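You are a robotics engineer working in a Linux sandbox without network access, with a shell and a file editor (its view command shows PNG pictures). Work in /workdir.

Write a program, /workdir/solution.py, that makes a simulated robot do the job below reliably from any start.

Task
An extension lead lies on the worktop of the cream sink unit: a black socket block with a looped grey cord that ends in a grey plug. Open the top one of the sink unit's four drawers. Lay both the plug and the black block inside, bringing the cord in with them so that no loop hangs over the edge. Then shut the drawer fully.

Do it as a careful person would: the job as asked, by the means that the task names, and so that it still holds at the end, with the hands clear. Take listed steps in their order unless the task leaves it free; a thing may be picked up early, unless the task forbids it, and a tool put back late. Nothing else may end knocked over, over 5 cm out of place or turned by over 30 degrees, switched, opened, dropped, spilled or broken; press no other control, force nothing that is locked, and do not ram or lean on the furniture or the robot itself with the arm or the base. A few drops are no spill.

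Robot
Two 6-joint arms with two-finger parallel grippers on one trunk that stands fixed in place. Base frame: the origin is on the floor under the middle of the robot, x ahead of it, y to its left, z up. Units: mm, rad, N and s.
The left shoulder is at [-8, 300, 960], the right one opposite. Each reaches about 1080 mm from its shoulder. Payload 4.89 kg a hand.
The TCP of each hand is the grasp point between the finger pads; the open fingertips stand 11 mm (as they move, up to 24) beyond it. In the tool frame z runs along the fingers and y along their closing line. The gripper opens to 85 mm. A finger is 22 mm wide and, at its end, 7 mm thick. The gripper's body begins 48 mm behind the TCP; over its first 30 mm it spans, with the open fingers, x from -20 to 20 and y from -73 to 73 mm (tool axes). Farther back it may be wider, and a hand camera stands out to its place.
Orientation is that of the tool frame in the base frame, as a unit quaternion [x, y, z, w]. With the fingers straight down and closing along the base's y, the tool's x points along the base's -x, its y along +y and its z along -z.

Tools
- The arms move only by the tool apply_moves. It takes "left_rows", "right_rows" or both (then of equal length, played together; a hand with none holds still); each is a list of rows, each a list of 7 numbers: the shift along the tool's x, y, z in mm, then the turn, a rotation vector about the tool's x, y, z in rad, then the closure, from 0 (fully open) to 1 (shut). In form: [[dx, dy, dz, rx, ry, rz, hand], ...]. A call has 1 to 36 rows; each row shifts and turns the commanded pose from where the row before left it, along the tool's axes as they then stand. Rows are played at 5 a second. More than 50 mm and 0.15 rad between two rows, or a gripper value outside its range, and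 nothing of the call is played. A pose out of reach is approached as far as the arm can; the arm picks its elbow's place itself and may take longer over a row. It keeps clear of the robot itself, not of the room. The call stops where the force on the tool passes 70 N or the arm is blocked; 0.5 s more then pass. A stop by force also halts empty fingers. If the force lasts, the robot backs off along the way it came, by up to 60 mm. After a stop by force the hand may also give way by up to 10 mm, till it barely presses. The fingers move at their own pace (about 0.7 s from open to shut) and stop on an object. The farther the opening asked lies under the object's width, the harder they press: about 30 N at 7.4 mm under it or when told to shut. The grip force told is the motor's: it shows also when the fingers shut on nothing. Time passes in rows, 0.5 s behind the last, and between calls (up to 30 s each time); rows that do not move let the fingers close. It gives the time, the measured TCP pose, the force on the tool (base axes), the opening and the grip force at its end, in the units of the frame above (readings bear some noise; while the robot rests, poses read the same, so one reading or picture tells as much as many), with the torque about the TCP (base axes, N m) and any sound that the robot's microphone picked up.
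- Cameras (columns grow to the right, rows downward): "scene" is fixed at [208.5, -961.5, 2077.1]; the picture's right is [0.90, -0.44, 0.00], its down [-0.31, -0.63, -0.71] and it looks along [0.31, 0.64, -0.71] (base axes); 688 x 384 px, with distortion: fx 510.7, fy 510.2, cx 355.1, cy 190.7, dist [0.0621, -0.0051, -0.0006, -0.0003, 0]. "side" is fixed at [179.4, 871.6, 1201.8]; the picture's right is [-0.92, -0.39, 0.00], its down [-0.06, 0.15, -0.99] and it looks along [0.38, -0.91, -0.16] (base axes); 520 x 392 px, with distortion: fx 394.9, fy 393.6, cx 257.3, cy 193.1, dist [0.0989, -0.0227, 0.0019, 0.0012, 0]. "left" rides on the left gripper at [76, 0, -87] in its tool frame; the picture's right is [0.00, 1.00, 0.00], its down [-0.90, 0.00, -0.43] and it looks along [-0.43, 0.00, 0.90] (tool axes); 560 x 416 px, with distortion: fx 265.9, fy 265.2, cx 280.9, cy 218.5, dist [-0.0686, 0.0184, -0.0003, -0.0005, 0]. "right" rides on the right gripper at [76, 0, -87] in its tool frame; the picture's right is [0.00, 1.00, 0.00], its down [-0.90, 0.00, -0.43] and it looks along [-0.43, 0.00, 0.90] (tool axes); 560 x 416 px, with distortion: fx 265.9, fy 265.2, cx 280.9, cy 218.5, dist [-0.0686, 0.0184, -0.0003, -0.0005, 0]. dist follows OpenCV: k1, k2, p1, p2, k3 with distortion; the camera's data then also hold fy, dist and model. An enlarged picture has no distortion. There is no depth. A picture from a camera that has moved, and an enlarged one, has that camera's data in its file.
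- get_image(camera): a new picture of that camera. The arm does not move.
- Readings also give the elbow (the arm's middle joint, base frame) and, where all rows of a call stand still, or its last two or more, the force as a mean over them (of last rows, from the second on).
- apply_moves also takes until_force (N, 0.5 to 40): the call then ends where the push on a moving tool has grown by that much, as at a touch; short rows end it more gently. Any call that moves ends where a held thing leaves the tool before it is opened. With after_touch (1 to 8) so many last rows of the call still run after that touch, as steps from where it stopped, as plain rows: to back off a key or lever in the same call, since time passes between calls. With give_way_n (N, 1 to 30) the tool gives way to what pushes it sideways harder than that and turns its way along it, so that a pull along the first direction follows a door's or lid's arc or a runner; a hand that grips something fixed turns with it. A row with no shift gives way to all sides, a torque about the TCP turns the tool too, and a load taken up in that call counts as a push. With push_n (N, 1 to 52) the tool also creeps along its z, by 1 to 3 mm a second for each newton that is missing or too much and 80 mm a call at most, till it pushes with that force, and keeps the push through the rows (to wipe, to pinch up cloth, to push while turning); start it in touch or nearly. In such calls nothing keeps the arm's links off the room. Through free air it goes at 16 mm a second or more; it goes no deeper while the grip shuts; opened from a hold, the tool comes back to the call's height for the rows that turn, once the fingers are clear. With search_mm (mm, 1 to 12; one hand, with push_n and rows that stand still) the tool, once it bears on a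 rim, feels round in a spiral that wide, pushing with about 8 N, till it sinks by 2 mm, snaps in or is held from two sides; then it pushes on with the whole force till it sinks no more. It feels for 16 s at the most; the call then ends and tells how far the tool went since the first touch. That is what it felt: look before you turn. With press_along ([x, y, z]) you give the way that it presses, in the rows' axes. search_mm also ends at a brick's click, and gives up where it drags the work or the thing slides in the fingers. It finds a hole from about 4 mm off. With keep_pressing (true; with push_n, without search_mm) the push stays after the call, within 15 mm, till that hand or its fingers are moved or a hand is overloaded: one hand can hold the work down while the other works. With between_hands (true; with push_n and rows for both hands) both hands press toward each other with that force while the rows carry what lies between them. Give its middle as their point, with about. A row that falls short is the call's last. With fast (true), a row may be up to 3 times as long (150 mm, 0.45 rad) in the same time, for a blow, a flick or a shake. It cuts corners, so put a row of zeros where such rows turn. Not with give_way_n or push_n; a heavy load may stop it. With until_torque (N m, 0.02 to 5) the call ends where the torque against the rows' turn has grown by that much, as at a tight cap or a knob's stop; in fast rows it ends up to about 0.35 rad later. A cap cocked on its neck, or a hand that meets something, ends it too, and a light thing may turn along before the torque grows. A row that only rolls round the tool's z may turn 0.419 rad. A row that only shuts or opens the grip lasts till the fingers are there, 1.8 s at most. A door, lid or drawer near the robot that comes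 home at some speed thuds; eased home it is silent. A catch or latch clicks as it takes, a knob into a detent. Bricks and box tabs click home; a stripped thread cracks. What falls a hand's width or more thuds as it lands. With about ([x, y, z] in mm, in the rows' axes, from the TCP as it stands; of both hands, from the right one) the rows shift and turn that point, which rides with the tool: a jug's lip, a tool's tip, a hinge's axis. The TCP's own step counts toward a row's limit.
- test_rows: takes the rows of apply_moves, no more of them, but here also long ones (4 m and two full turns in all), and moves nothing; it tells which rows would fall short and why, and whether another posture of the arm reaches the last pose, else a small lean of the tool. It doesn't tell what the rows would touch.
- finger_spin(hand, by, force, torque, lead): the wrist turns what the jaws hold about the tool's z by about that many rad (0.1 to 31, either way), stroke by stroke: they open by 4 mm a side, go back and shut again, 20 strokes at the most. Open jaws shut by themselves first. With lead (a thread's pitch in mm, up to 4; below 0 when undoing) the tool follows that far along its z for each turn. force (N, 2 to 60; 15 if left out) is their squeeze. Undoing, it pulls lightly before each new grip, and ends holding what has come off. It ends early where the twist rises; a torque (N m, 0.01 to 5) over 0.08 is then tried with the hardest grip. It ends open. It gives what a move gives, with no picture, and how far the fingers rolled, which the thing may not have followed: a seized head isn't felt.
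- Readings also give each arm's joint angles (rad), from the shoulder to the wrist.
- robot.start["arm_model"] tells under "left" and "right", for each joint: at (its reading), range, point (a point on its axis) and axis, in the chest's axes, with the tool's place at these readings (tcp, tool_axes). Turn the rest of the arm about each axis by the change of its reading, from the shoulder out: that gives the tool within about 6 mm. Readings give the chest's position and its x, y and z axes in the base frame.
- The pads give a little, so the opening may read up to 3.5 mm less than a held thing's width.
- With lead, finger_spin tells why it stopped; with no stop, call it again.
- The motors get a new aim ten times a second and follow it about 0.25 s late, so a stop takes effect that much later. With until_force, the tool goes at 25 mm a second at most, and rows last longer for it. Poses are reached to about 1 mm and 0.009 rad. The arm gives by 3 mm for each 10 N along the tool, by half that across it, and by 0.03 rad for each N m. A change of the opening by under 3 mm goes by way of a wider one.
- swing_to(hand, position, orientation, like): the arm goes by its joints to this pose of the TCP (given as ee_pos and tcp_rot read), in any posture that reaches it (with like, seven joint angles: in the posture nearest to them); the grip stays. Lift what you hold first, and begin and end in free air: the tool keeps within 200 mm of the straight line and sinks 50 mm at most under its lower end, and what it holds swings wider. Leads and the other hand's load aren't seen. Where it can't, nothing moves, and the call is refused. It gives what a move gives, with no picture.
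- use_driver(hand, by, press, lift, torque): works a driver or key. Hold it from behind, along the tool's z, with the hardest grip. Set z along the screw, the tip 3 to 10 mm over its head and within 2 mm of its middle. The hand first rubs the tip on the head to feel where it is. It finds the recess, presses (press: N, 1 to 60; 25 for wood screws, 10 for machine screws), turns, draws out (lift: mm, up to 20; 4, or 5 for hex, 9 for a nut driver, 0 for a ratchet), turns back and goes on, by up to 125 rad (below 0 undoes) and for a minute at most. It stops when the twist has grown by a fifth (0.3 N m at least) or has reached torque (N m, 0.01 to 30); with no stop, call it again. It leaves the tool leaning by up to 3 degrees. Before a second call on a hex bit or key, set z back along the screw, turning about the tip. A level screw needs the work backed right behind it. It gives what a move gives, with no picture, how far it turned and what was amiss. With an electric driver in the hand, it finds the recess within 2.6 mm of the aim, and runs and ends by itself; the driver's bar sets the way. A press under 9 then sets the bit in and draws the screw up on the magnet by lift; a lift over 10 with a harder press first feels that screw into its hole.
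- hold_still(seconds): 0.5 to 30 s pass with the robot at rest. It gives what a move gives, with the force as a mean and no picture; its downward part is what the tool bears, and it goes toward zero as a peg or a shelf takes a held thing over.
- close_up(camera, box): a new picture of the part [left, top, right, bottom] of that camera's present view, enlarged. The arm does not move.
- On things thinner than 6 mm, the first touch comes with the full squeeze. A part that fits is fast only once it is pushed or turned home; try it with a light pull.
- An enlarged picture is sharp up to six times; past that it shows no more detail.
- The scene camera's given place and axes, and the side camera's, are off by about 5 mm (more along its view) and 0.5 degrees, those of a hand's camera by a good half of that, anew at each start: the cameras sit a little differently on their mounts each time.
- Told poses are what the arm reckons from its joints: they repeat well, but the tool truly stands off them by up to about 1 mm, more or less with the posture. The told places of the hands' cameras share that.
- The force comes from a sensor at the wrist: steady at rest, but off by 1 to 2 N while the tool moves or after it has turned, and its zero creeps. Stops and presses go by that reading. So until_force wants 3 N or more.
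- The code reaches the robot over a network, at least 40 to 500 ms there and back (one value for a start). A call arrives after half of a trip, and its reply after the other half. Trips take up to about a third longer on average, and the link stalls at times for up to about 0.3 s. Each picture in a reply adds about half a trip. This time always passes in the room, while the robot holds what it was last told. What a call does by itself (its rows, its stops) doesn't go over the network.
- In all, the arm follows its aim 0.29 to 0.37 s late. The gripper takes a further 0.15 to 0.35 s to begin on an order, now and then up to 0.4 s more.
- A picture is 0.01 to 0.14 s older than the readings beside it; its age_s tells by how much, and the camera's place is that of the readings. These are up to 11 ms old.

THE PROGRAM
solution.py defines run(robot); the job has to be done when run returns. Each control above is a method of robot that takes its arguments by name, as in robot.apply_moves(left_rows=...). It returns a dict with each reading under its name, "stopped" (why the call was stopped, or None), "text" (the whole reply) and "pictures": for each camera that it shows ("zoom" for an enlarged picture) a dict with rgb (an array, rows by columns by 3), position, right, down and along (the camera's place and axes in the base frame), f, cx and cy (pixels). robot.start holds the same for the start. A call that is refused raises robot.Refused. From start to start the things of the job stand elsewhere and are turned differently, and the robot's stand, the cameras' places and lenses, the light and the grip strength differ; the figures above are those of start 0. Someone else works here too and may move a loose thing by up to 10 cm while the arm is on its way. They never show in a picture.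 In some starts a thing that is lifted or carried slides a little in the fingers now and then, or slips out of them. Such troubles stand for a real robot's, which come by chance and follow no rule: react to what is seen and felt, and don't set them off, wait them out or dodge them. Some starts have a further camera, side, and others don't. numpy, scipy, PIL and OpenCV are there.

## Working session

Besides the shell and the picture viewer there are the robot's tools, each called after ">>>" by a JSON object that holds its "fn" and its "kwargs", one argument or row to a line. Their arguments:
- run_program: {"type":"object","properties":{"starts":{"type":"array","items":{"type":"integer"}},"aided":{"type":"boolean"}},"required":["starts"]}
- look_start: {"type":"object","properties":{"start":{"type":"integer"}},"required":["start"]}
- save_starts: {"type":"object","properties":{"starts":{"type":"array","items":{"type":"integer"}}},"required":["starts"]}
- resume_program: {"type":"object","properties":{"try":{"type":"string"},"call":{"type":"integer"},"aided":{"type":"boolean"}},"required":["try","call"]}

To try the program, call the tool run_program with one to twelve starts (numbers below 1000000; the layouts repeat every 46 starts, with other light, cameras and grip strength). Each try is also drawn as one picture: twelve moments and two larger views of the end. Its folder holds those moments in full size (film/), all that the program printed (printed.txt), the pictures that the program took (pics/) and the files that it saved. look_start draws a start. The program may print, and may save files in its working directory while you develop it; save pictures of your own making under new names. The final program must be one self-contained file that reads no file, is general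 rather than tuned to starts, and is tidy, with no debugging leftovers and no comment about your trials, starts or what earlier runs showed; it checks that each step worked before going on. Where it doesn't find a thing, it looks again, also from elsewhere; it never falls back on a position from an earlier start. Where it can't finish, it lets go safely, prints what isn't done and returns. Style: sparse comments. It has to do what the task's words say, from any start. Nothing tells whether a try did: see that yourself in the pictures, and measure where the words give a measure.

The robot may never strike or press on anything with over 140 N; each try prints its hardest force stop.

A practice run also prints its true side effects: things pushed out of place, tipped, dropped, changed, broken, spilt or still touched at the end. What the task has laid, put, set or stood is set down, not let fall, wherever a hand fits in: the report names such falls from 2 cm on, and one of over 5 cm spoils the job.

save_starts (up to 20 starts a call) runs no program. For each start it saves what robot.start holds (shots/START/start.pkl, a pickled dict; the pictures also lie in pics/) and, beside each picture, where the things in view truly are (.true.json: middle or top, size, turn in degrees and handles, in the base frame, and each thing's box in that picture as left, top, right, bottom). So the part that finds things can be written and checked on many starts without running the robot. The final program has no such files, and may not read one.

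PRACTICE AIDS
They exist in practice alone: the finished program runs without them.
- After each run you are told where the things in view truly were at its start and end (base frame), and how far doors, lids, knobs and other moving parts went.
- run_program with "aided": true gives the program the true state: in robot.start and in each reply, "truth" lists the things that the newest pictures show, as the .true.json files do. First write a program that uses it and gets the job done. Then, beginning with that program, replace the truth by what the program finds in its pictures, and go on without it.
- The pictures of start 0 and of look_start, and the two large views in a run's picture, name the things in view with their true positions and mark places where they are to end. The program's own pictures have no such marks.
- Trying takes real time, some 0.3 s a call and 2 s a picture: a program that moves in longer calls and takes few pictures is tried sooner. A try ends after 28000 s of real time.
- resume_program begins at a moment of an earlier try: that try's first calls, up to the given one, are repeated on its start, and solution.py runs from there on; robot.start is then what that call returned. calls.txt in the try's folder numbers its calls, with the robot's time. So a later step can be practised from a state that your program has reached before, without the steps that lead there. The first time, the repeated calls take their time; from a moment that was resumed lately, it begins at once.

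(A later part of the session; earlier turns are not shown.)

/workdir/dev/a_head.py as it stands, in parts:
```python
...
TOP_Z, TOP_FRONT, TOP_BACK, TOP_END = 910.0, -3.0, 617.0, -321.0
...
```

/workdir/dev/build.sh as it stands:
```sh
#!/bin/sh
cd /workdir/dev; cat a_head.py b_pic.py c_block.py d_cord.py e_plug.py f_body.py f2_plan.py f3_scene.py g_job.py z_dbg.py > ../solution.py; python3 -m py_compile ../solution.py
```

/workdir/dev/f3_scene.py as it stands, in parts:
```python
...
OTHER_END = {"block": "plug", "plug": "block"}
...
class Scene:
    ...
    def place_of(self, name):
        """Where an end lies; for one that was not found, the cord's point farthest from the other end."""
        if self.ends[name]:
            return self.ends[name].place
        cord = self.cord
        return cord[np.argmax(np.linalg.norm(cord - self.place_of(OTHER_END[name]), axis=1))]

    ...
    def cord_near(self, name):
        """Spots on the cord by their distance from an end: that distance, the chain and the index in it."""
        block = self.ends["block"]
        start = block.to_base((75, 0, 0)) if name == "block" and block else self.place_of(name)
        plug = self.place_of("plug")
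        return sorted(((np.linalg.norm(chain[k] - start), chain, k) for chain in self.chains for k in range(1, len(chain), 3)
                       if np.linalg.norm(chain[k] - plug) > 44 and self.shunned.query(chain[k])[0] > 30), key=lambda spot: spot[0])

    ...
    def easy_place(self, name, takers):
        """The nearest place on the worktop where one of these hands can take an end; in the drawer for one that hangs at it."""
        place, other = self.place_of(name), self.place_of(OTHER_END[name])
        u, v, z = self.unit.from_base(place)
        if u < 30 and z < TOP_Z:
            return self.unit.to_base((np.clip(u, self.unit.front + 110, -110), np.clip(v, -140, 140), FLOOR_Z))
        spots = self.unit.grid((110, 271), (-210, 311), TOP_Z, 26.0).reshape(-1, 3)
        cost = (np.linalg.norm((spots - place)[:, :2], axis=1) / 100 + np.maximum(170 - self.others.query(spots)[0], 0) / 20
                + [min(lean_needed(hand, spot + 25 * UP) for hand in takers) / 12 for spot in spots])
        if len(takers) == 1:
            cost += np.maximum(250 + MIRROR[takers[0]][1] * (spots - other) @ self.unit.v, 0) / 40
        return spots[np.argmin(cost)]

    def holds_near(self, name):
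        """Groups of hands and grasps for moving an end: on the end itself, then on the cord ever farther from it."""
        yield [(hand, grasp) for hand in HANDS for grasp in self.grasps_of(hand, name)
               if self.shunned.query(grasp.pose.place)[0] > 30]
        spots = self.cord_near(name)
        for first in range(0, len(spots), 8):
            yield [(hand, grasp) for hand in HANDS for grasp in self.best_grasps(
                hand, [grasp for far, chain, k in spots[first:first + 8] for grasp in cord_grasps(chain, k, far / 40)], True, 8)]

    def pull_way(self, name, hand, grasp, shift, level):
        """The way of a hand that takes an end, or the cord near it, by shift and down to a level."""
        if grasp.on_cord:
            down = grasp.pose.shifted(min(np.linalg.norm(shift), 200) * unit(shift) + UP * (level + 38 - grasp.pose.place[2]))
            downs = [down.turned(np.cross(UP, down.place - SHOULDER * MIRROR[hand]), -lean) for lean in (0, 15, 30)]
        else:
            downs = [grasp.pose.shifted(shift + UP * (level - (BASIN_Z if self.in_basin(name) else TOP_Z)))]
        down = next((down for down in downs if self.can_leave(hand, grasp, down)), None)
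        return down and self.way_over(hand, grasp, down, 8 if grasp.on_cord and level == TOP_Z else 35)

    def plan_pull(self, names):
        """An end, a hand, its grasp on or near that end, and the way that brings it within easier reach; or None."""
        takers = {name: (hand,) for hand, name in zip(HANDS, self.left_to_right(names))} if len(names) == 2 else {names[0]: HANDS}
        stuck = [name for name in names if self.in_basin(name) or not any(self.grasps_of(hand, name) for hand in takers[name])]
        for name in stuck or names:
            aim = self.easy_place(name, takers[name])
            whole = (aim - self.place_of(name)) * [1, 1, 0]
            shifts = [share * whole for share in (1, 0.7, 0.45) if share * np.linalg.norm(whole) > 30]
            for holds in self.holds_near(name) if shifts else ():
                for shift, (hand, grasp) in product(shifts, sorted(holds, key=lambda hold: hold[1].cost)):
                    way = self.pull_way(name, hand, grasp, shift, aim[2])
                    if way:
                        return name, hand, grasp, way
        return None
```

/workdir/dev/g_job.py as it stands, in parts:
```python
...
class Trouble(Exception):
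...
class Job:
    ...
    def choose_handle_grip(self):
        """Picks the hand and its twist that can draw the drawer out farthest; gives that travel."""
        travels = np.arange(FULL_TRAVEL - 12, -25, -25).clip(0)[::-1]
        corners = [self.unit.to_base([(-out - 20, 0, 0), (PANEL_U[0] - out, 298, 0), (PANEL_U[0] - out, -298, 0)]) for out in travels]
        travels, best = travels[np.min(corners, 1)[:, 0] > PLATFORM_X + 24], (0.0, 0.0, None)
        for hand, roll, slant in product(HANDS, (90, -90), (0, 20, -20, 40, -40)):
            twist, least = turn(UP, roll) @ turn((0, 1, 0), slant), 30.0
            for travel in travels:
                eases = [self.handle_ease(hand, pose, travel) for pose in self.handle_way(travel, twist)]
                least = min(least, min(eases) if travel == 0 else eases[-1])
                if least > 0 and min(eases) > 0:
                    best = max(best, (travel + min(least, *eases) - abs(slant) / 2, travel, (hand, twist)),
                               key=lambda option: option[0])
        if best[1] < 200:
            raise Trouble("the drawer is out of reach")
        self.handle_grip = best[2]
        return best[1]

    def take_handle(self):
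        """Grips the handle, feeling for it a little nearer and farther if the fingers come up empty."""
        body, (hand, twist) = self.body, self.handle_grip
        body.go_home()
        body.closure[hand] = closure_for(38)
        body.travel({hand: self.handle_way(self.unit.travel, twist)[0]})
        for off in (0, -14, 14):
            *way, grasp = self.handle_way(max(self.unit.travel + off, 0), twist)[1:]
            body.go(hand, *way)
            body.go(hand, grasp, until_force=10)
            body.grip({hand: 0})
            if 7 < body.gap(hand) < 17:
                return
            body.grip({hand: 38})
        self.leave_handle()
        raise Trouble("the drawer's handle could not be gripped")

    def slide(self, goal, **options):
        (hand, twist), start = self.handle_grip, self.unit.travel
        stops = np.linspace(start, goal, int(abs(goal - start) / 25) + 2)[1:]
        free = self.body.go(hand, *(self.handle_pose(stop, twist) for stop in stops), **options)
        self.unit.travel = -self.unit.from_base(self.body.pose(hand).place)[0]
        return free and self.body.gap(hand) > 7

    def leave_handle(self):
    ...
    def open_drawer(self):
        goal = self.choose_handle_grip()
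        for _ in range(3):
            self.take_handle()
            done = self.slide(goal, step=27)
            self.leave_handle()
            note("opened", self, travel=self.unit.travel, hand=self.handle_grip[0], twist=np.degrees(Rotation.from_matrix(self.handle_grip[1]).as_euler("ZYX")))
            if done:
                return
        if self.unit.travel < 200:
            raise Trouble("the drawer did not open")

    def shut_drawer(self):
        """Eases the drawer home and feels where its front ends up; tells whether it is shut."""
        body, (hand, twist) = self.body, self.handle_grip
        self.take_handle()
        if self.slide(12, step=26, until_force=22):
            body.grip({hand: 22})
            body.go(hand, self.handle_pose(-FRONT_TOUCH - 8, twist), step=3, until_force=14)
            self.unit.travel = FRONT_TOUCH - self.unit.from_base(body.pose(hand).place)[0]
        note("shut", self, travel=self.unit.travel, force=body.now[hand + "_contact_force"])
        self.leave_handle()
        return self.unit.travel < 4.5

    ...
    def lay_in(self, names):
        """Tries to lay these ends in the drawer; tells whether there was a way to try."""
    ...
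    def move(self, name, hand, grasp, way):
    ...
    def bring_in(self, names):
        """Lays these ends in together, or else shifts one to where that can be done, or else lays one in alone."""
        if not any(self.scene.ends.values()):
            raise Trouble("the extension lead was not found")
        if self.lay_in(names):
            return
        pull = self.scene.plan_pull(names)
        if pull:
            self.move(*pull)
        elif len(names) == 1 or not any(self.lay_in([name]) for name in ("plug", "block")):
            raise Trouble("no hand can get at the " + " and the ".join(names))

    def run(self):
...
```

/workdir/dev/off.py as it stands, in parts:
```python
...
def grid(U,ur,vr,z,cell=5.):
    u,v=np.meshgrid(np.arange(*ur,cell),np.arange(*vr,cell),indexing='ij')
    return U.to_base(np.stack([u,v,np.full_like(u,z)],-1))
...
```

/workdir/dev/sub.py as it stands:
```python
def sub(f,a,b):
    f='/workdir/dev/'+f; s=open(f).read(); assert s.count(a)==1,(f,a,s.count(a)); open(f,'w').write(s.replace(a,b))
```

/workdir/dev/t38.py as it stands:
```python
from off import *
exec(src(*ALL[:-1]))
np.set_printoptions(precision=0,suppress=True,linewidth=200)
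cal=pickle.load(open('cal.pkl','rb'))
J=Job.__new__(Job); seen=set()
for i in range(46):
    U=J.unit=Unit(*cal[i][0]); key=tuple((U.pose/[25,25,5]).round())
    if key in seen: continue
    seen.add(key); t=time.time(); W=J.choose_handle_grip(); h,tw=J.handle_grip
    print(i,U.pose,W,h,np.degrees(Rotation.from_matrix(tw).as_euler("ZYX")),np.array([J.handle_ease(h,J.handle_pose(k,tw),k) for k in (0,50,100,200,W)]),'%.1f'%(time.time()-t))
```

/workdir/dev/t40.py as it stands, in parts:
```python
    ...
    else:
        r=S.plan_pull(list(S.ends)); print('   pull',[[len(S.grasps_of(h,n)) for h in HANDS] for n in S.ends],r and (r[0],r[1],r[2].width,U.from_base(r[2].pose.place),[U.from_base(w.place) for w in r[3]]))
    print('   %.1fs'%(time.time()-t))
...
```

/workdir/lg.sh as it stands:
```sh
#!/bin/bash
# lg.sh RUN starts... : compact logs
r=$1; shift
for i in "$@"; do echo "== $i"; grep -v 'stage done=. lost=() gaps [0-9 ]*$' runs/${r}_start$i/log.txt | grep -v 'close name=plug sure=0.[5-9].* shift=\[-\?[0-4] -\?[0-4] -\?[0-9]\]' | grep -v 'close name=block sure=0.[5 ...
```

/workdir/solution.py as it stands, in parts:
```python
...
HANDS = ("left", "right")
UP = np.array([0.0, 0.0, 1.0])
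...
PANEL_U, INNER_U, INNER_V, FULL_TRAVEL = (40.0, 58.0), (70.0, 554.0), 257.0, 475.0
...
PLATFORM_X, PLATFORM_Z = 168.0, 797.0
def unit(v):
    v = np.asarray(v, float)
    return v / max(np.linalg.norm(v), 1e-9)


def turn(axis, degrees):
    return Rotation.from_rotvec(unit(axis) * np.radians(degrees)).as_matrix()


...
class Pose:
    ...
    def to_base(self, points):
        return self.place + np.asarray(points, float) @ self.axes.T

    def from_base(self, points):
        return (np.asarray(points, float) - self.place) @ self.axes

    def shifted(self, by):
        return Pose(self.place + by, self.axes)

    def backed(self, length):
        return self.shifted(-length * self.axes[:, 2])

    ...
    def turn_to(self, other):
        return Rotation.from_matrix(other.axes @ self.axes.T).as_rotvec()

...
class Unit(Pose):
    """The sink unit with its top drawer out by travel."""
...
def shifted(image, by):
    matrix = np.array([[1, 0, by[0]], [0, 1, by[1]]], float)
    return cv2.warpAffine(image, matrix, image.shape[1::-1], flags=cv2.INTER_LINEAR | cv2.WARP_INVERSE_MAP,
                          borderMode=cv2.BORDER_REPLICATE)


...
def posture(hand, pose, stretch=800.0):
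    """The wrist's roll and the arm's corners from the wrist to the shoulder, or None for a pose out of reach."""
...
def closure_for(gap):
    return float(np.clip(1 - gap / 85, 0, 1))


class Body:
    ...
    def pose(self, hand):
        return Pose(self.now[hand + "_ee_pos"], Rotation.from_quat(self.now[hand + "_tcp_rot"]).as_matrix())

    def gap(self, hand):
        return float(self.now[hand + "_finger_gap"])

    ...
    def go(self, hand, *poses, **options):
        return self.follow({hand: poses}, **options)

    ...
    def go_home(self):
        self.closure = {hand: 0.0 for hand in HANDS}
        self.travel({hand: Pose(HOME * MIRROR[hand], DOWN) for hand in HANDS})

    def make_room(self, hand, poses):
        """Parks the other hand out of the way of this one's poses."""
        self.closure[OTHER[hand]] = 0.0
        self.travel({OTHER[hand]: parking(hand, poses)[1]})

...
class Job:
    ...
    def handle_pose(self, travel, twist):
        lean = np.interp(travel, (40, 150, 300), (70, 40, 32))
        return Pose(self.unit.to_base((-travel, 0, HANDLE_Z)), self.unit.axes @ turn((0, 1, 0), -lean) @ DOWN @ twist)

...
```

```bash
cd /workdir && ./lg.sh 019 67 49 51 52 54 87 | cut -c1-170
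```

```text
== 67
 31 opened travel=461 hand=right twist=[90 0 0] TRUE out459.6
 41 look level=910 sure=b0.75 p0.48 at=([39 130 933] None) cord=1224 top=940 TRUE [40 130 933] [34 -311 928] top934 out459.6
 55 look level=768 sure=b0.75 p0.48 at=([39 130 933] None) cord=1224 top=940 TRUE [40 130 933] [34 -311 928] out459.6
 75 look level=910 sure=b0.75 p0.48 at=([39 130 933] None) cord=2456 top=940 TRUE [40 130 933] [34 -311 928] top934 out459.6
 90 look level=910 sure=b0.73 p0.53 at=([39 130 933] [45 -307 934]) cord=1216 top=934 TRUE [40 130 933] [34 -311 928] top934 out459.6
 90 plan cost=9.51 moves=((left block 0.56 72 1.51 [-281 135 788]) (right plug 8.02 8 12 [-227 -167 801])) 
114 take there=True short=(-0.27 7.67) want=(72 8) gaps 72 5 
114 clear shift=[0 0 0] gaps 72 5 
114 feed length=260 room=241 rise=70 back=9.25 first=41 second=30 gaps 72 5 
130 down hand=left z=0.50 gaps 72 5 
135 down hand=right z=-8.14 gaps 72 5 
150 look level=768 sure=b0.72 p0.92 at=([-283 136 791] [-288 -175 793]) cord=1176 top=808 TRUE [-281 135 790] [-290 -171 787] top793 out459.6
   row 11 (right hand): the force on the tool changed by as much as was asked; the commanded pose now  r([-3 -1 -0] [12 1 805])
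   TEXT heard: click 
192 shut travel=-1.40 force=(-3.10 -0.60 -0.10) gaps 85 22 TRUE out-0.0
== 49
 32 opened travel=360 hand=left twist=[90 0 0] TRUE out359.8
 41 look level=910 sure=b0.80 p0.48 at=([129 173 934] None) cord=232 top=948 TRUE [130 173 933] [-237 -92 788] out359.8
 58 look level=768 sure=b0.80 p0.88 at=([129 173 934] [-240 -93 795]) cord=1192 top=949 TRUE [130 173 933] [-237 -92 788] top948 out359.8
 76 look level=910 sure=b0.80 p0.88 at=([129 173 934] [-240 -93 795]) cord=1344 top=949 TRUE [130 173 933] [-237 -92 788] out359.8
 76 plan cost=2.15 moves=((left block 0.52 72 0.56 [-105 135 789])) 
100 take there=True short=(0.19) want=(72) gaps 72 85 
100 clear shift=[0 0 0] gaps 72 85 
111 down hand=left z=12 gaps 72 85 
126 look level=768 sure=b0.65 p0.87 at=([-109 128 799] [-244 -89 793]) cord=936 top=805 TRUE [-107 128 799] [-241 -88 786] top805 out359.8
   row 11 (left hand): force l([-4 1 0] [11 -1 805])
   TEXT heard: click 
163 shut travel=-0.49 force=(-4.00 0.90 0.40) gaps 22 85 TRUE out-0.0
== 51
 34 opened travel=462 hand=left twist=[90 0 0] TRUE out461.1
 46 look level=910 sure=b0.52 p0.89 at=([341 104 944] [409 -136 935]) cord=816 top=969 TRUE [344 105 941] [405 -146 940] top976 out461.1 SWITCH -8.7
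 46 plan cost=inf moves=None  SWITCH -8.7
 65 cord name=block width=8 hand=left at=[276 119 983] to=[97 143 948] cost=4.36 gaps 32 85  SWITCH -8.7
 72 take there=True short=(11) want=(8) gaps 6 85  SWITCH -7.2
 83 moved off=[-0 1 -0] gaps 6 85  SWITCH -7.1
 99 look level=910 sure=b0.67 p0.82 at=([167 131 939] [392 -119 934]) cord=1096 top=984 TRUE [167 133 940] [394 -127 939] top981 out461.1 SWITCH -7.1
 99 plan cost=5.95 moves=((left block 4.04 72 8.15 [-273 129 819]) (right plug 1.60 40 48 [-114 -171 791]))  SWITCH -7.1
126 take there=True short=(0.91 -0.72) want=(72 40) gaps 76 47  SWITCH -6.3
126 clear shift=[0 0 0] gaps 76 47  SWITCH -6.3
126 feed length=208 room=181 rise=70 back=15 first=50 second=30 gaps 76 47  SWITCH -6.3
128 stage done=0 lost=() gaps 76 47  SWITCH -6.3
134 stage done=1 lost=() gaps 72 47  SWITCH -6.3
136 stage done=2 lost=() gaps 72 47  SWITCH -6.3
138 stage done=3 lost=() gaps 72 47  SWITCH -6.3
140 stage done=4 lost=() gaps 72 46  SWITCH -6.3
142 stage done=5 lost=() gaps 72 46  SWITCH -6.3
145 down hand=left z=12 gaps 72 46  SWITCH -6.3
150 down hand=right z=-0.60 gaps 72 46  SWITCH -6.3
167 look level=768 sure=b0.61 p0.85 at=([-283 122 798] [-181 -173 792]) cord=1072 top=835 TRUE [-282 124 798] [-179 -183 796] top836 out461.1 SWITCH -4.9
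   TEXT heard: click 
   row 11 (left hand): force l([-4 0 0] [12 -0 803])
210 shut travel=-1.35 force=(-4.10 0.40 0.30) gaps 22 85 TRUE out-0.0 SWITCH -4.4
== 52
   SHORT 30 left (5.45 0.01) [286 -139 964] ["left joints allow a turn about the tool's z of: [2.443, -3.491]"]
 34 opened travel=464 hand=left twist=[90 0 0] TRUE out463.0
 46 look level=910 sure=b0.62 p0.92 at=([295 365 933] [142 -142 937]) cord=896 top=944 TRUE [295 366 933] [142 -138 931] top938 out463.0
 46 plan cost=inf moves=None 
 66 cord name=block width=8 hand=left at=[202 368 940] to=[17 313 948] cost=4.60 gaps 32 85 
 73 take there=True short=(1.27) want=(8) gaps 5 85 
 84 moved off=[0 -0 0] gaps 5 85 
101 look level=910 sure=b0.79 p0.91 at=([167 328 933] [148 -168 935]) cord=1104 top=935 TRUE [167 329 933] [147 -160 930] top937 out463.0
101 plan cost=5.21 moves=((left block 3.42 72 25 [-134 135 793]) (right plug 0.40 40 12 [-134 -165 792])) 
133 take there=True short=(-1.02 0.13) want=(72 40) gaps 74 46 
133 clear shift=[0 0 0] gaps 74 46 
133 feed length=135 room=121 rise=70 back=0 first=30 second=18 gaps 74 46 
149 down hand=left z=11 gaps 74 46 
153 down hand=right z=-2.35 gaps 74 46 
171 look level=768 sure=b0.59 p0.86 at=([-136 138 794] [-164 -229 798]) cord=1104 top=798 TRUE [-134 139 794] [-162 -229 789] top796 out463.0
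   row 11 (left hand): force l([-4 0 1] [13 -0 805])
   TEXT heard: click 
217 shut travel=-1.93 force=(-4.10 0.30 0.80) gaps 22 85 TRUE out-0.0
== 54
 33 opened travel=362 hand=left twist=[90 0 0] TRUE out360.1
 43 look level=910 sure=b0.59 p0.88 at=([271 119 941] [342 -185 937]) cord=880 top=984 TRUE [271 119 942] [338 -182 931] top1014 out360.1
 43 plan cost=8.15 moves=((left block 3.06 46 43 [-108 117 809]) (right plug 1.10 40 12 [-210 -177 794])) 
 72 take there=True short=(-0.42 0.33) want=(46 40) gaps 46 42 
 72 clear shift=[-110 -0 0] gaps 46 42 
 75 feed length=284 room=146 rise=70 back=62 first=37 second=30 gaps 46 42 
 94 down hand=left z=0.38 gaps 46 40 
 98 down hand=right z=1.31 gaps 46 40 
111 look level=768 sure=b0.65 p0.88 at=([-128 141 796] [-218 -157 792]) cord=1168 top=929 TRUE [-127 141 797] [-215 -150 786] top927 out360.1
126 look level=910 sure=b0.65 p0.88 at=([-128 141 796] [-218 -157 792]) cord=1208 top=929 TRUE [-127 141 797] [-215 -150 786] out360.1
144 cord name=cord width=8 hand=left at=[9 -1 937] to=[-77 0 804] cost=1.23 gaps 32 85 
150 take there=True short=(2.66) want=(8) gaps 6 85 
161 moved off=[-0 0 -0] gaps 6 85 
176 look level=768 sure=b0.58 p0.89 at=([-209 190 798] [-238 -163 796]) cord=1080 top=847 TRUE [-207 189 799] [-239 -158 790] top848 out360.2
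   TEXT heard: click 
   row 10 (left hand): force l([-4 1 0] [11 0 803])
214 shut travel=0.04 force=(-4.40 0.60 0.40) gaps 22 85 TRUE out-0.0
== 87
 33 opened travel=463 hand=left twist=[90 0 0] TRUE out461.2
 44 look level=910 sure=b0.71 p0.48 at=([445 99 940] None) cord=1088 top=957 TRUE [446 98 942] [230 -339 932] top956 out461.2
 64 look level=768 sure=b0.71 p0.48 at=([445 99 940] None) cord=1088 top=957 TRUE [446 98 942] [230 -339 932] out461.2
 82 look level=910 sure=b0.71 p0.48 at=([445 99 940] None) cord=1984 top=957 TRUE [446 98 942] [230 -339 932] top956 out461.2
100 look level=910 sure=b0.70 p0.48 at=([445 98 940] None) cord=888 top=940 TRUE [446 98 942] [230 -339 932] top956 out461.2
118 look level=768 sure=b0.70 p0.48 at=([445 98 940] None) cord=888 top=940 TRUE [446 98 942] [230 -339 932] out461.2
137 look level=910 sure=b0.70 p0.48 at=([445 98 940] None) cord=1808 top=951 TRUE [446 98 942] [230 -339 932] top956 out461.2
137 plan cost=inf moves=None 
154 cord name=block width=8 hand=left at=[358 159 963] to=[173 236 948] cost=5.29 gaps 32 85 
161 take there=True short=(0.54) want=(8) gaps 6 85 
174 moved off=[-1 0 1] gaps 6 85 
193 look level=910 sure=b0.83 p0.75 at=([263 180 941] [241 -276 934]) cord=1096 top=953 TRUE [262 180 942] [247 -278 930] top954 out461.2
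193 plan cost=5.71 moves=((left block 2.99 72 32 [-140 159 809]) (right plug 1.23 40 12 [-148 -165 796])) 
210 close name=plug sure=0.70 shift=[7 -9 0] turn=[0 0 0] 
222 take there=True short=(-0.19 0.22) want=(72 40) gaps 76 42  SWITCH 8.3
222 clear shift=[0 0 0] gaps 76 42  SWITCH 8.3
224 stage done=0 lost=() gaps 76 42  SWITCH 8.3
230 stage done=1 lost=() gaps 76 42  SWITCH 8.3
233 stage done=2 lost=() gaps 76 42  SWITCH 8.3
235 stage done=3 lost=() gaps 76 42  SWITCH 8.3
239 down hand=left z=7.75 gaps 76 42  SWITCH 8.3
243 down hand=right z=4.20 gaps 76 42  SWITCH 8.3
261 look level=768 sure=b0.77 p0.50 at=([-134 107 795] [-192 -236 792]) cord=1160 top=857 TRUE [-133 107 796] [-190 -238 789] top858 out461.2
   TEXT heard: click 
   row 11 (left hand): force l([-4 -1 0] [12 -0 804])
305 shut travel=-1.08 force=(-4.40 -1.00 0.40) gaps 22 85 TRUE out-0.0
```

```bash
cd /workdir/dev && python3 t38.py; cp ../solution.py /tmp/sol_keep.py; cat > /tmp/exp.py <<'EOF'

def run(robot):
    job = Job(robot); body = job.body
    body.go_home()
    for hand in HANDS:
        for y in (-140, 0, 140):
            job.unit = Unit(680, y, 0)
            for slant in (0, -20, 20):
                twist = turn(UP, 90) @ turn((0, 1, 0), slant)
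                start = job.handle_pose(400, twist).shifted(150 * UP)
                if not posture(hand, start) or not posture(hand, job.handle_pose(463, twist)): continue
                body.go_home()
                body.make_room(hand, [start])
                body.closure[hand] = closure_for(38)
                body.travel({hand: start})
                out = []
                for travel in (400, 415, 430, 445, 460, 475):
                    goal = job.handle_pose(travel, twist); now = body.pose(hand)
                    mid = goal.shifted(100 * UP)
                    rows = [[*map(float, now.from_base(mid.place)), *map(float, now.turn_to(mid) @ now.axes), closure_for(38)],
                            [*map(float, mid.from_base(goal.place)), 0, 0, 0, closure_for(38)]]
                    t = robot.test_rows(**{hand + "_rows": rows})["text"]
                    out.append('%d:%s' % (680 - travel, t[t.find('short by'):][:18] if 'short by' in t else 'ok'))
                print(hand, y, slant, out)
    print(t)
EOF
cat /tmp/sol_keep.py /tmp/exp.py > ../solution.py
```

```text
0 [ 681. -138.    0.] 463.0 left [ 90. -20.   0.] [197. 233. 257. 212.  56.] 1.3
2 [631. -39.  -0.] 413.0 left [90.  0.  0.] [242. 241. 220. 173.  99.] 1.3
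3 [580. -39.   0.] 363.0 left [90.  0.  0.] [238. 202. 149. 151.  97.] 1.2
4 [792. 101.  45.] 463.0 left [ 90. -20.   0.] [174. 189. 221.  57.  90.] 1.5
5 [680. -40.  -0.] 463.0 left [90.  0.  0.] [228. 255. 254. 200.  98.] 1.3
6 [ 781. -140.   -0.] 463.0 left [90.  0.  0.] [ 89. 128. 174. 179.  51.] 0.9
8 [576.  11.   0.] 363.0 left [90. 20.  0.] [212. 190. 166. 128.  66.] 0.6
10 [679.  61.   0.] 463.0 right [90.  0.  0.] [214. 251. 240. 202.  74.] 1.1
11 [580.  61.   0.] 363.0 right [90.  0.  0.] [226. 189. 158. 135.  75.] 1.2
12 [ 580. -139.    0.] 363.0 left [ 90. -20.   0.] [212. 202. 179. 142.  55.] 1.1
14 [729.  12.   0.] 463.0 left [90.  0.  0.] [228. 265. 249. 188.  69.] 1.7
21 [779.  61.  -0.] 463.0 left [90.  0.  0.] [219. 263. 254. 187.  34.] 1.4
22 [730. -90.   0.] 463.0 left [90.  0.  0.] [158. 196. 244. 201.  64.] 1.7
23 [ 629. -290.   -0.] 313.0 left [-90.  20.   0.] [107. 136. 145.  89.  12.] 1.1
24 [862.  30.  45.] 463.0 right [90.  0.  0.] [129. 180. 234. 248.  36.] 1.5
29 [631. -90.   0.] 413.0 left [90.  0.  0.] [222. 211. 188. 149.  49.] 0.8
30 [728. 111.   0.] 463.0 right [90.  0.  0.] [145. 183. 230. 191.  47.] 1.2
36 [ 728. -189.    0.] 463.0 left [ 90. -20.   0.] [129. 165. 210. 203.  49.] 1.0
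37 [ 880. -140.    0.] 463.0 left [ 90. -20.   0.] [ 53.  95. 142. 208. 155.] 1.2
38 [579. -89.   0.] 363.0 left [90.  0.  0.] [209. 170. 147. 112.  48.] 0.7
39 [932. -42.  45.] 463.0 right [90.  0.  0.] [ 92. 141. 193. 248. 110.] 0.8
44 [629.  11.   0.] 413.0 left [90.  0.  0.] [242. 235. 184. 129.  63.] 0.7
```

>>> {"fn": "run_program", "kwargs": {
  "starts": [52],
  "aided": true
}}

```text
start 52: the program ran to its end; ended at 134 s after 100 calls; force stops 0; side effects: none; picture: runs/020_start52/film.png
truly, at the start (base frame, mm): top sink unit drawer middle [1024.0, -139.0, 787.0], slid to 0.0 (shut 0.0, open 475.0); extension plug middle [919.0, -277.0, 931.0], turned 167.0 degrees; extension block middle [1073.0, 227.0, 933.0], turned 92.0 degrees
truly, at the end (base frame, mm): top sink unit drawer middle [1024.0, -139.0, 787.0], slid to 0.0 (shut 0.0, open 475.0); extension plug middle [919.0, -277.0, 931.0], turned 167.0 degrees; extension block middle [1073.0, 227.0, 933.0], turned 92.0 degrees
truly, parts that move: top sink unit drawer slides from 0 (shut) to 475 (open) mm: 0 at the start, 0 to 0 on the way, 0 at the end
left -140 0 ['280:ok', '265:ok', '250:ok', '235:ok', '220:ok', '205:ok']
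left -140 -20 ['280:ok', '265:ok', '250:ok', '235:ok', '220:ok', '205:short by 8.0 mm an']
left -140 20 ['280:short by 18.0 mm a', '265:short by 49.0 mm a', '250:short by 68.0 mm a', '235:short by 85.0 mm a', '220:short by 100.0 mm ', '205:short by 11.0 mm a']
left 0 0 ['280:ok', '265:ok', '250:ok', '235:ok', '220:ok', '205:ok']
left 0 20 ['280:ok', '265:ok', '250:ok', '235:ok', '220:ok', '205:short by 7.0 mm an']
left 140 20 ['280:ok', '265:ok', '250:ok', '235:ok', '220:ok', '205:short by 8.0 mm an']
right -140 -20 ['280:ok', '265:ok', '250:ok', '235:ok', '220:ok', '205:short by 7.0 mm an']
right 0 0 ['280:ok', '265:ok', '250:ok', '235:ok', '220:ok', '205:ok']
right 0 -20 ['280:ok', '265:ok', '250:ok', '235:ok', '220:ok', '205:short by 7.0 mm an']
right 140 0 ['280:ok', '265:ok', '250:ok', '235:ok', '220:ok', '205:ok']
right 140 20 ['280:ok', '265:ok', '250:ok', '235:ok', '220:ok', '205:short by 8.0 mm an']
right hand would fall short: row 2 (row 2: the arm would meet the robot's body; short by 8.0 mm and 0.0 rad; no clear posture reaches the last pose from here; it does with the tool turned by [-0.052, 0.244, 0.07] rad about the base axes)
```

```bash
cd /workdir/dev && cp /tmp/sol_keep.py ../solution.py && python3 - <<'EOF'
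from sub import sub
sub('g_job.py','''        travels = np.arange(FULL_TRAVEL - 12, -25, -25).clip(0)[::-1]
        corners = [self.unit.to_base([(-out - 20, 0, 0), (PANEL_U[0] - out, 298, 0), (PANEL_U[0] - out, -298, 0)]) for out in travels]
        travels, best = travels[np.min(corners, 1)[:, 0] > PLATFORM_X + 24], (0.0, 0.0, None)
        for hand, roll, slant in product(HANDS, (90, -90), (0, 20, -20, 40, -40)):
            twist, least = turn(UP, roll) @ turn((0, 1, 0), slant), 30.0
            for travel in travels:
''','''        corners = self.unit.to_base([(-20, 0, 0), (PANEL_U[0], 298, 0), (PANEL_U[0], -298, 0)])
        room, best = corners[:, 0].min() - PLATFORM_X - 28, (0.0, 0.0, None)
        for hand, roll, slant in product(HANDS, (90, -90), (0, 20, -20, 40, -40)):
            twist, least = turn(UP, roll) @ turn((0, 1, 0), slant), 30.0
            for travel in np.linspace(0, min((room - abs(slant)) / self.unit.u[0], FULL_TRAVEL - 12), 20):
''')
sub('g_job.py','''            if 7 < body.gap(hand) < 17:
                return
''','''            if 7 < body.gap(hand) < 17:
                return max(-grasp.from_base(body.pose(hand).place)[2] - 2, 0)
''')
sub('g_job.py','''"""Grips the handle, feeling for it a little nearer and farther if the fingers come up empty."""''','''"""Grips the handle, feeling nearer and farther if the fingers come up empty; tells how shallow the grip is."""''')
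sub('g_job.py','''    def slide(self, goal, **options):
        (hand, twist), start = self.handle_grip, self.unit.travel
        stops = np.linspace(start, goal, int(abs(goal - start) / 25) + 2)[1:]
        free = self.body.go(hand, *(self.handle_pose(stop, twist) for stop in stops), **options)
        self.unit.travel = -self.unit.from_base(self.body.pose(hand).place)[0]
''','''    def slide(self, goal, **options):
        """Takes the handle and slides the drawer to a travel; tells whether it got there."""
        (hand, twist), start, shallow = self.handle_grip, self.unit.travel, self.take_handle()
        stops = np.linspace(start, goal, int(abs(goal - start) / 25) + 2)[1:]
        free = self.body.go(hand, *(self.handle_pose(stop, twist).backed(shallow) for stop in stops), **options)
        self.unit.travel = -self.unit.from_base(self.body.pose(hand).backed(-shallow).place)[0]
''')
sub('g_job.py','''            self.take_handle()
            done = self.slide(goal, step=27)''','''            done = self.slide(goal, step=27)''')
sub('g_job.py','''        self.take_handle()
        if self.slide(12''','''        if self.slide(12''')
EOF
python3 t38.py; cd ..; ./lg.sh 019 82 | cut -c1-200
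```

```text
0 [ 681. -138.    0.] 444.6754089215353 left [ 90. -20.   0.] [197. 233. 257. 212.  67.] 0.9
2 [631. -39.  -0.] 414.5958869807946 left [90.  0.  0.] [242. 241. 220. 173.  98.] 1.1
3 [580. -39.   0.] 363.5709040667773 left [90.  0.  0.] [238. 202. 149. 151.  97.] 0.9
4 [792. 101.  45.] 463.0 left [ 90. -20.   0.] [174. 189. 221.  57.  90.] 0.9
5 [680. -40.  -0.] 463.0 left [90.  0.  0.] [228. 255. 254. 200.  98.] 0.9
6 [ 781. -140.   -0.] 463.0 left [90.  0.  0.] [ 89. 128. 174. 179.  51.] 0.9
8 [576.  11.   0.] 360.3579283119766 left [90.  0.  0.] [239. 203. 122. 103.  62.] 0.9
10 [679.  61.   0.] 462.5327273002098 right [90.  0.  0.] [214. 251. 240. 202.  74.] 1.4
11 [580.  61.   0.] 364.31680564035577 right [90.  0.  0.] [226. 189. 158. 135.  74.] 1.2
12 [ 580. -139.    0.] 343.7118712639656 left [ 90. -20.   0.] [212. 202. 179. 142.  66.] 1.3
14 [729.  12.   0.] 463.0 left [90.  0.  0.] [228. 265. 249. 188.  69.] 1.6
21 [779.  61.  -0.] 463.0 left [90.  0.  0.] [219. 263. 254. 187.  34.] 1.7
22 [730. -90.   0.] 463.0 left [90.  0.  0.] [158. 196. 244. 201.  64.] 1.5
23 [ 629. -290.   -0.] 310.32612527302314 left [-90.  20.   0.] [107. 136. 145.  89.  14.] 1.0
24 [862.  30.  45.] 463.0 right [90.  0.  0.] [129. 180. 234. 248.  36.] 1.1
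29 [631. -90.   0.] 414.70860713846605 left [90.  0.  0.] [222. 211. 188. 149.  48.] 1.3
30 [728. 111.   0.] 463.0 right [90.  0.  0.] [145. 183. 230. 191.  47.] 1.9
36 [ 728. -189.    0.] 463.0 left [ 90. -20.   0.] [129. 165. 210. 203.  49.] 1.4
37 [ 880. -140.    0.] 463.0 left [ 90. -20.   0.] [ 53.  95. 142. 208. 155.] 1.5
38 [579. -89.   0.] 363.49262545368845 left [90.  0.  0.] [209. 170. 147. 112.  48.] 1.1
39 [932. -42.  45.] 463.0 right [90.  0.  0.] [ 92. 141. 193. 248. 110.] 1.0
44 [629.  11.   0.] 413.3124519256514 left [90.  0.  0.] [242. 235. 184. 129.  63.] 1.3
== 82
 37 opened travel=461 hand=left twist=[90 -20 0] TRUE out459.5
 49 look level=910 sure=b0.36 p0.79 at=(None [395 139 934]) cord=320 top=953 TRUE [306 633 769] [388 143 926] out459.5
 69 look level=768 sure=b0.36 p0.79 at=(None [395 139 934]) cord=320 top=953 TRUE [306 633 769] [388 143 926] out459.5
 90 look level=910 sure=b0.36 p0.79 at=(None [395 139 934]) cord=608 top=953 TRUE [306 633 769] [388 143 926] out459.5
109 look level=740 sure=b0.87 p0.79 at=([306 632 768] [395 139 934]) cord=616 top=953 TRUE [306 633 769] [388 143 926] top933 out459.5
121 cord name=block width=72 hand=left at=[291 652 789] to=[95 330 959] cost=3.38 
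129 take there=True short=(-0.99) want=(72) gaps 74 85 
158 down hand=left z=5.45 gaps 73 85 
158 moved off=[-0 0 5] gaps 73 85 
175 look level=910 sure=b0.74 p0.69 at=([122 339 941] [451 139 934]) cord=600 top=958 TRUE [122 340 942] [454 146 931] out459.5
175 plan cost=inf moves=None 
194 cord name=plug width=8 hand=left at=[275 328 944] to=[88 259 948] cost=9.27 gaps 32 85 
201 take there=True short=(0.93) want=(8) gaps 6 85 
212 moved off=[0 -0 0] gaps 6 85  SWITCH -6.1
   TEXT heard: thud, thud 
228 look level=910 sure=b0.36 p0.48 at=(None None) cord=8 top=-1000 TRUE [-117 290 23] [-632 432 17] out459.5
248 look level=768 sure=b0.36 p0.48 at=([51 -193 800] None) cord=8 top=800 TRUE [-117 290 23] [-632 432 17] out459.5
266 look level=910 sure=b0.36 p0.48 at=([51 -193 800] None) cord=8 top=800 TRUE [-117 290 23] [-632 432 17] out459.5
285 look level=910 sure=b0.36 p0.48 at=(None None) cord=8 top=-1000 TRUE [-117 290 23] [-632 432 17] out459.5
304 look level=768 sure=b0.36 p0.48 at=(None None) cord=8 top=-1000 TRUE [-117 290 23] [-632 432 17] out459.5
326 look level=910 sure=b0.36 p0.48 at=(None None) cord=8 top=-1000 TRUE [-117 290 23] [-632 432 17] out459.5
344 look level=740 sure=b0.36 p0.48 at=(None None) cord=8 top=-1000 TRUE [-117 290 23] [-632 432 17] out459.5
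Not done: the lead is not shut away in the drawer, because the extension lead was not found.
```

View /workdir/runs/019_start82/film.png

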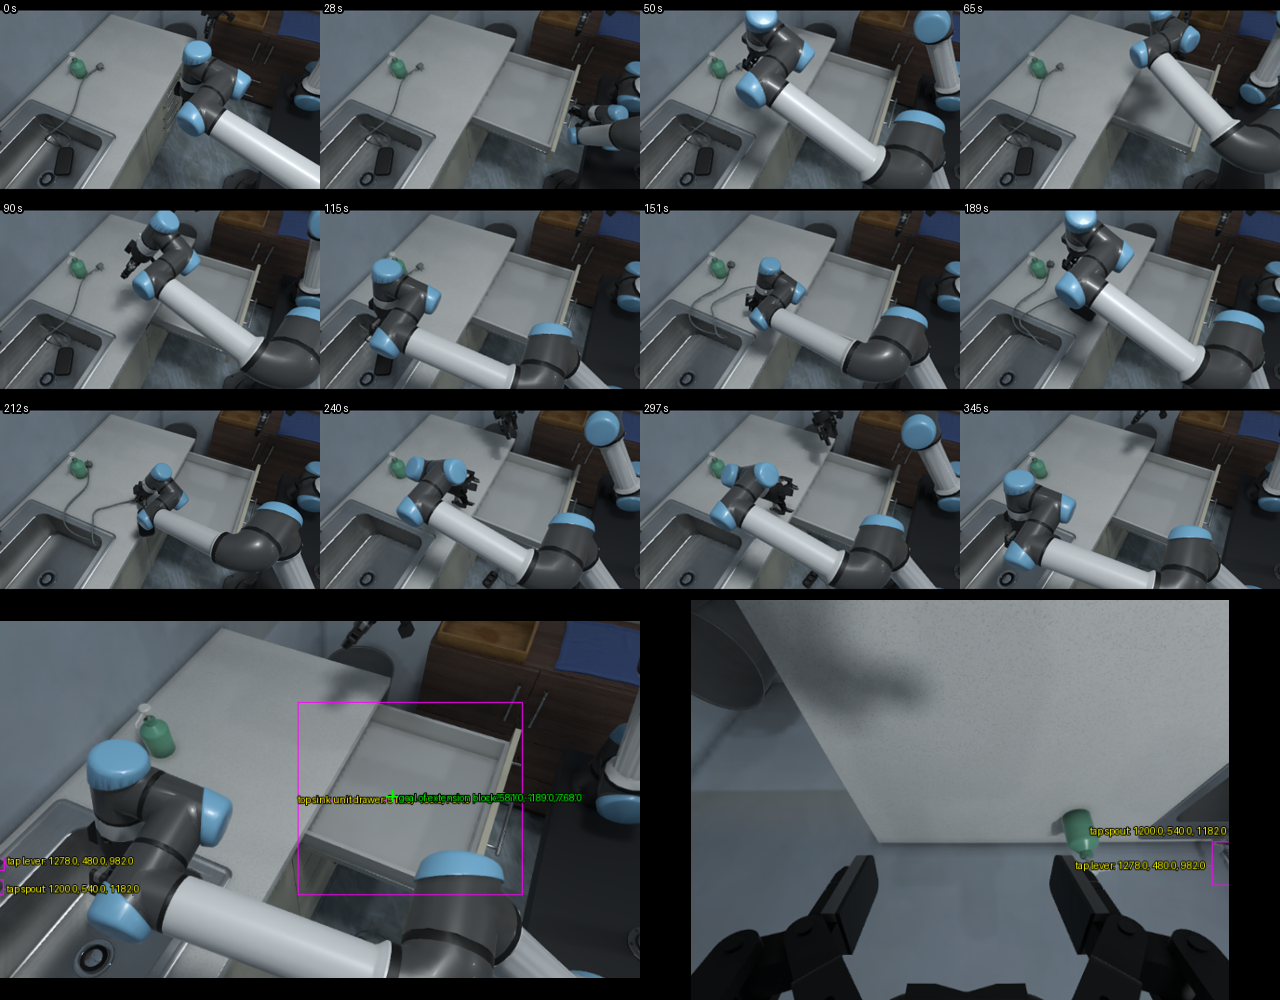

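```bash
cd /workdir/dev && python3 - <<'EOF'
from sub import sub
sub('f3_scene.py','''    def holds_near(self, name):
        """Groups of hands and grasps for moving an end: on the end itself, then on the cord ever farther from it."""''','''    def holds_near(self, name, farthest):
        """Groups of hands and grasps for moving an end: on the end itself, then on the cord ever farther from it."""''')
sub('f3_scene.py','''        spots = self.cord_near(name)
        for first in range(0, len(spots), 8):''','''        spots = [spot for spot in self.cord_near(name) if spot[0] < farthest]
        for first in range(0, len(spots), 8):''')
sub('f3_scene.py','''    def pull_way(self, name, hand, grasp, shift, level):
        """The way of a hand that takes an end, or the cord near it, by shift and down to a level."""
        if grasp.on_cord:
            down = grasp.pose.shifted(min(np.linalg.norm(shift), 200) * unit(shift) + UP * (level + 38 - grasp.pose.place[2]))
''','''    def shoves_off(self, name, hold, shift):
        """Whether the stiff cord, shifted at hold, would push this end toward a near edge of the worktop."""
        place = self.place_of(name)
        share = np.interp(np.linalg.norm(place - hold), (170, 400), (1, 0))
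        before, after = (min(u, v - TOP_END) for u, v, _ in self.unit.from_base([place, place + share * shift]))
        return place[2] > TOP_Z and after < min(before - 10, 50)

    def pull_way(self, name, hand, grasp, shift, level):
        """The way of a hand that takes an end, or the cord near it, by shift and down to a level."""
        shift = min(np.linalg.norm(shift), 200 if grasp.on_cord else np.inf) * unit(shift)
        if self.shoves_off(OTHER_END[name], grasp.pose.place, shift):
            return None
        if grasp.on_cord:
            down = grasp.pose.shifted(shift + UP * (level + 38 - grasp.pose.place[2]))
''')
sub('f3_scene.py','''    def plan_pull(self, names):
        """An end, a hand, its grasp on or near that end, and the way that brings it within easier reach; or None."""''','''    def plan_pull(self, names, farthest):
        """An end, a hand, its grasp on or near that end, and the way that brings it within easier reach; or None."""''')
sub('f3_scene.py','self.holds_near(name) if shifts','self.holds_near(name, farthest) if shifts')
sub('f3_scene.py','self.unit.grid((110, 271), (-210, 311), TOP_Z, 26.0)','self.unit.grid((136, 271), (-210, 311), TOP_Z, 26.0)')
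sub('g_job.py','''        pull = self.scene.plan_pull(names)
        if pull:
            self.move(*pull)
        elif len(names) == 1 or not any(self.lay_in([name]) for name in ("plug", "block")):
            raise Trouble("no hand can get at the " + " and the ".join(names))
''','''        pull = self.scene.plan_pull(names, 200)
        if not pull and len(names) == 2 and any(self.lay_in([name]) for name in ("plug", "block")):
            return
        pull = pull or self.scene.plan_pull(names, np.inf)
        if not pull:
            raise Trouble("no hand can get at the " + " and the ".join(names))
        self.move(*pull)
''')
sub('t40.py','S.plan_pull(list(S.ends))','S.plan_pull(list(S.ends),200)')
EOF
./build.sh; python3 t40.py 019 82:4 51:0 52:0 2>&1 | cut -c1-250; python3 t40.py 018 36:0 2>&1 | cut -c1-250
```

```text
82:4 {'block': 0.74, 'plug': 0.69} [array([122., 339., 941.]), array([451., 139., 934.])] [-103.  -38.    0.] 5.8s
   plan cost=inf moves=None
   pull [[24, 24], [0, 0]] None
   2.9s
51:0 {'block': 0.52, 'plug': 0.89} [array([341., 104., 944.]), array([ 409., -136.,  935.])] [0. 0. 0.] 4.9s
   plan cost=inf moves=None
   pull [[0, 0], [0, 0]] ('block', 'left', 8, array([276., 119., 983.]), [array([276., 119., 991.]), array([ 97., 143., 991.]), array([ 97., 143., 948.])])
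   3.6s
52:0 {'block': 0.62, 'plug': 0.92} [array([295., 365., 933.]), array([ 142., -142.,  937.])] [0. 0. 0.] 6.8s
   plan cost=inf moves=None
   pull [[0, 0], [24, 24]] ('block', 'left', 8, array([202., 368., 940.]), [array([202., 368., 956.]), array([ 43., 313., 956.]), array([ 43., 313., 948.])])
   3.4s
36:0 {'block': 0.36, 'plug': 0.67} [None, array([396., 142., 934.])] [-84. -71.   0.] 6.8s
   plan cost=inf moves=None
   pull [[0, 0], [0, 0]] None
   1.8s
```

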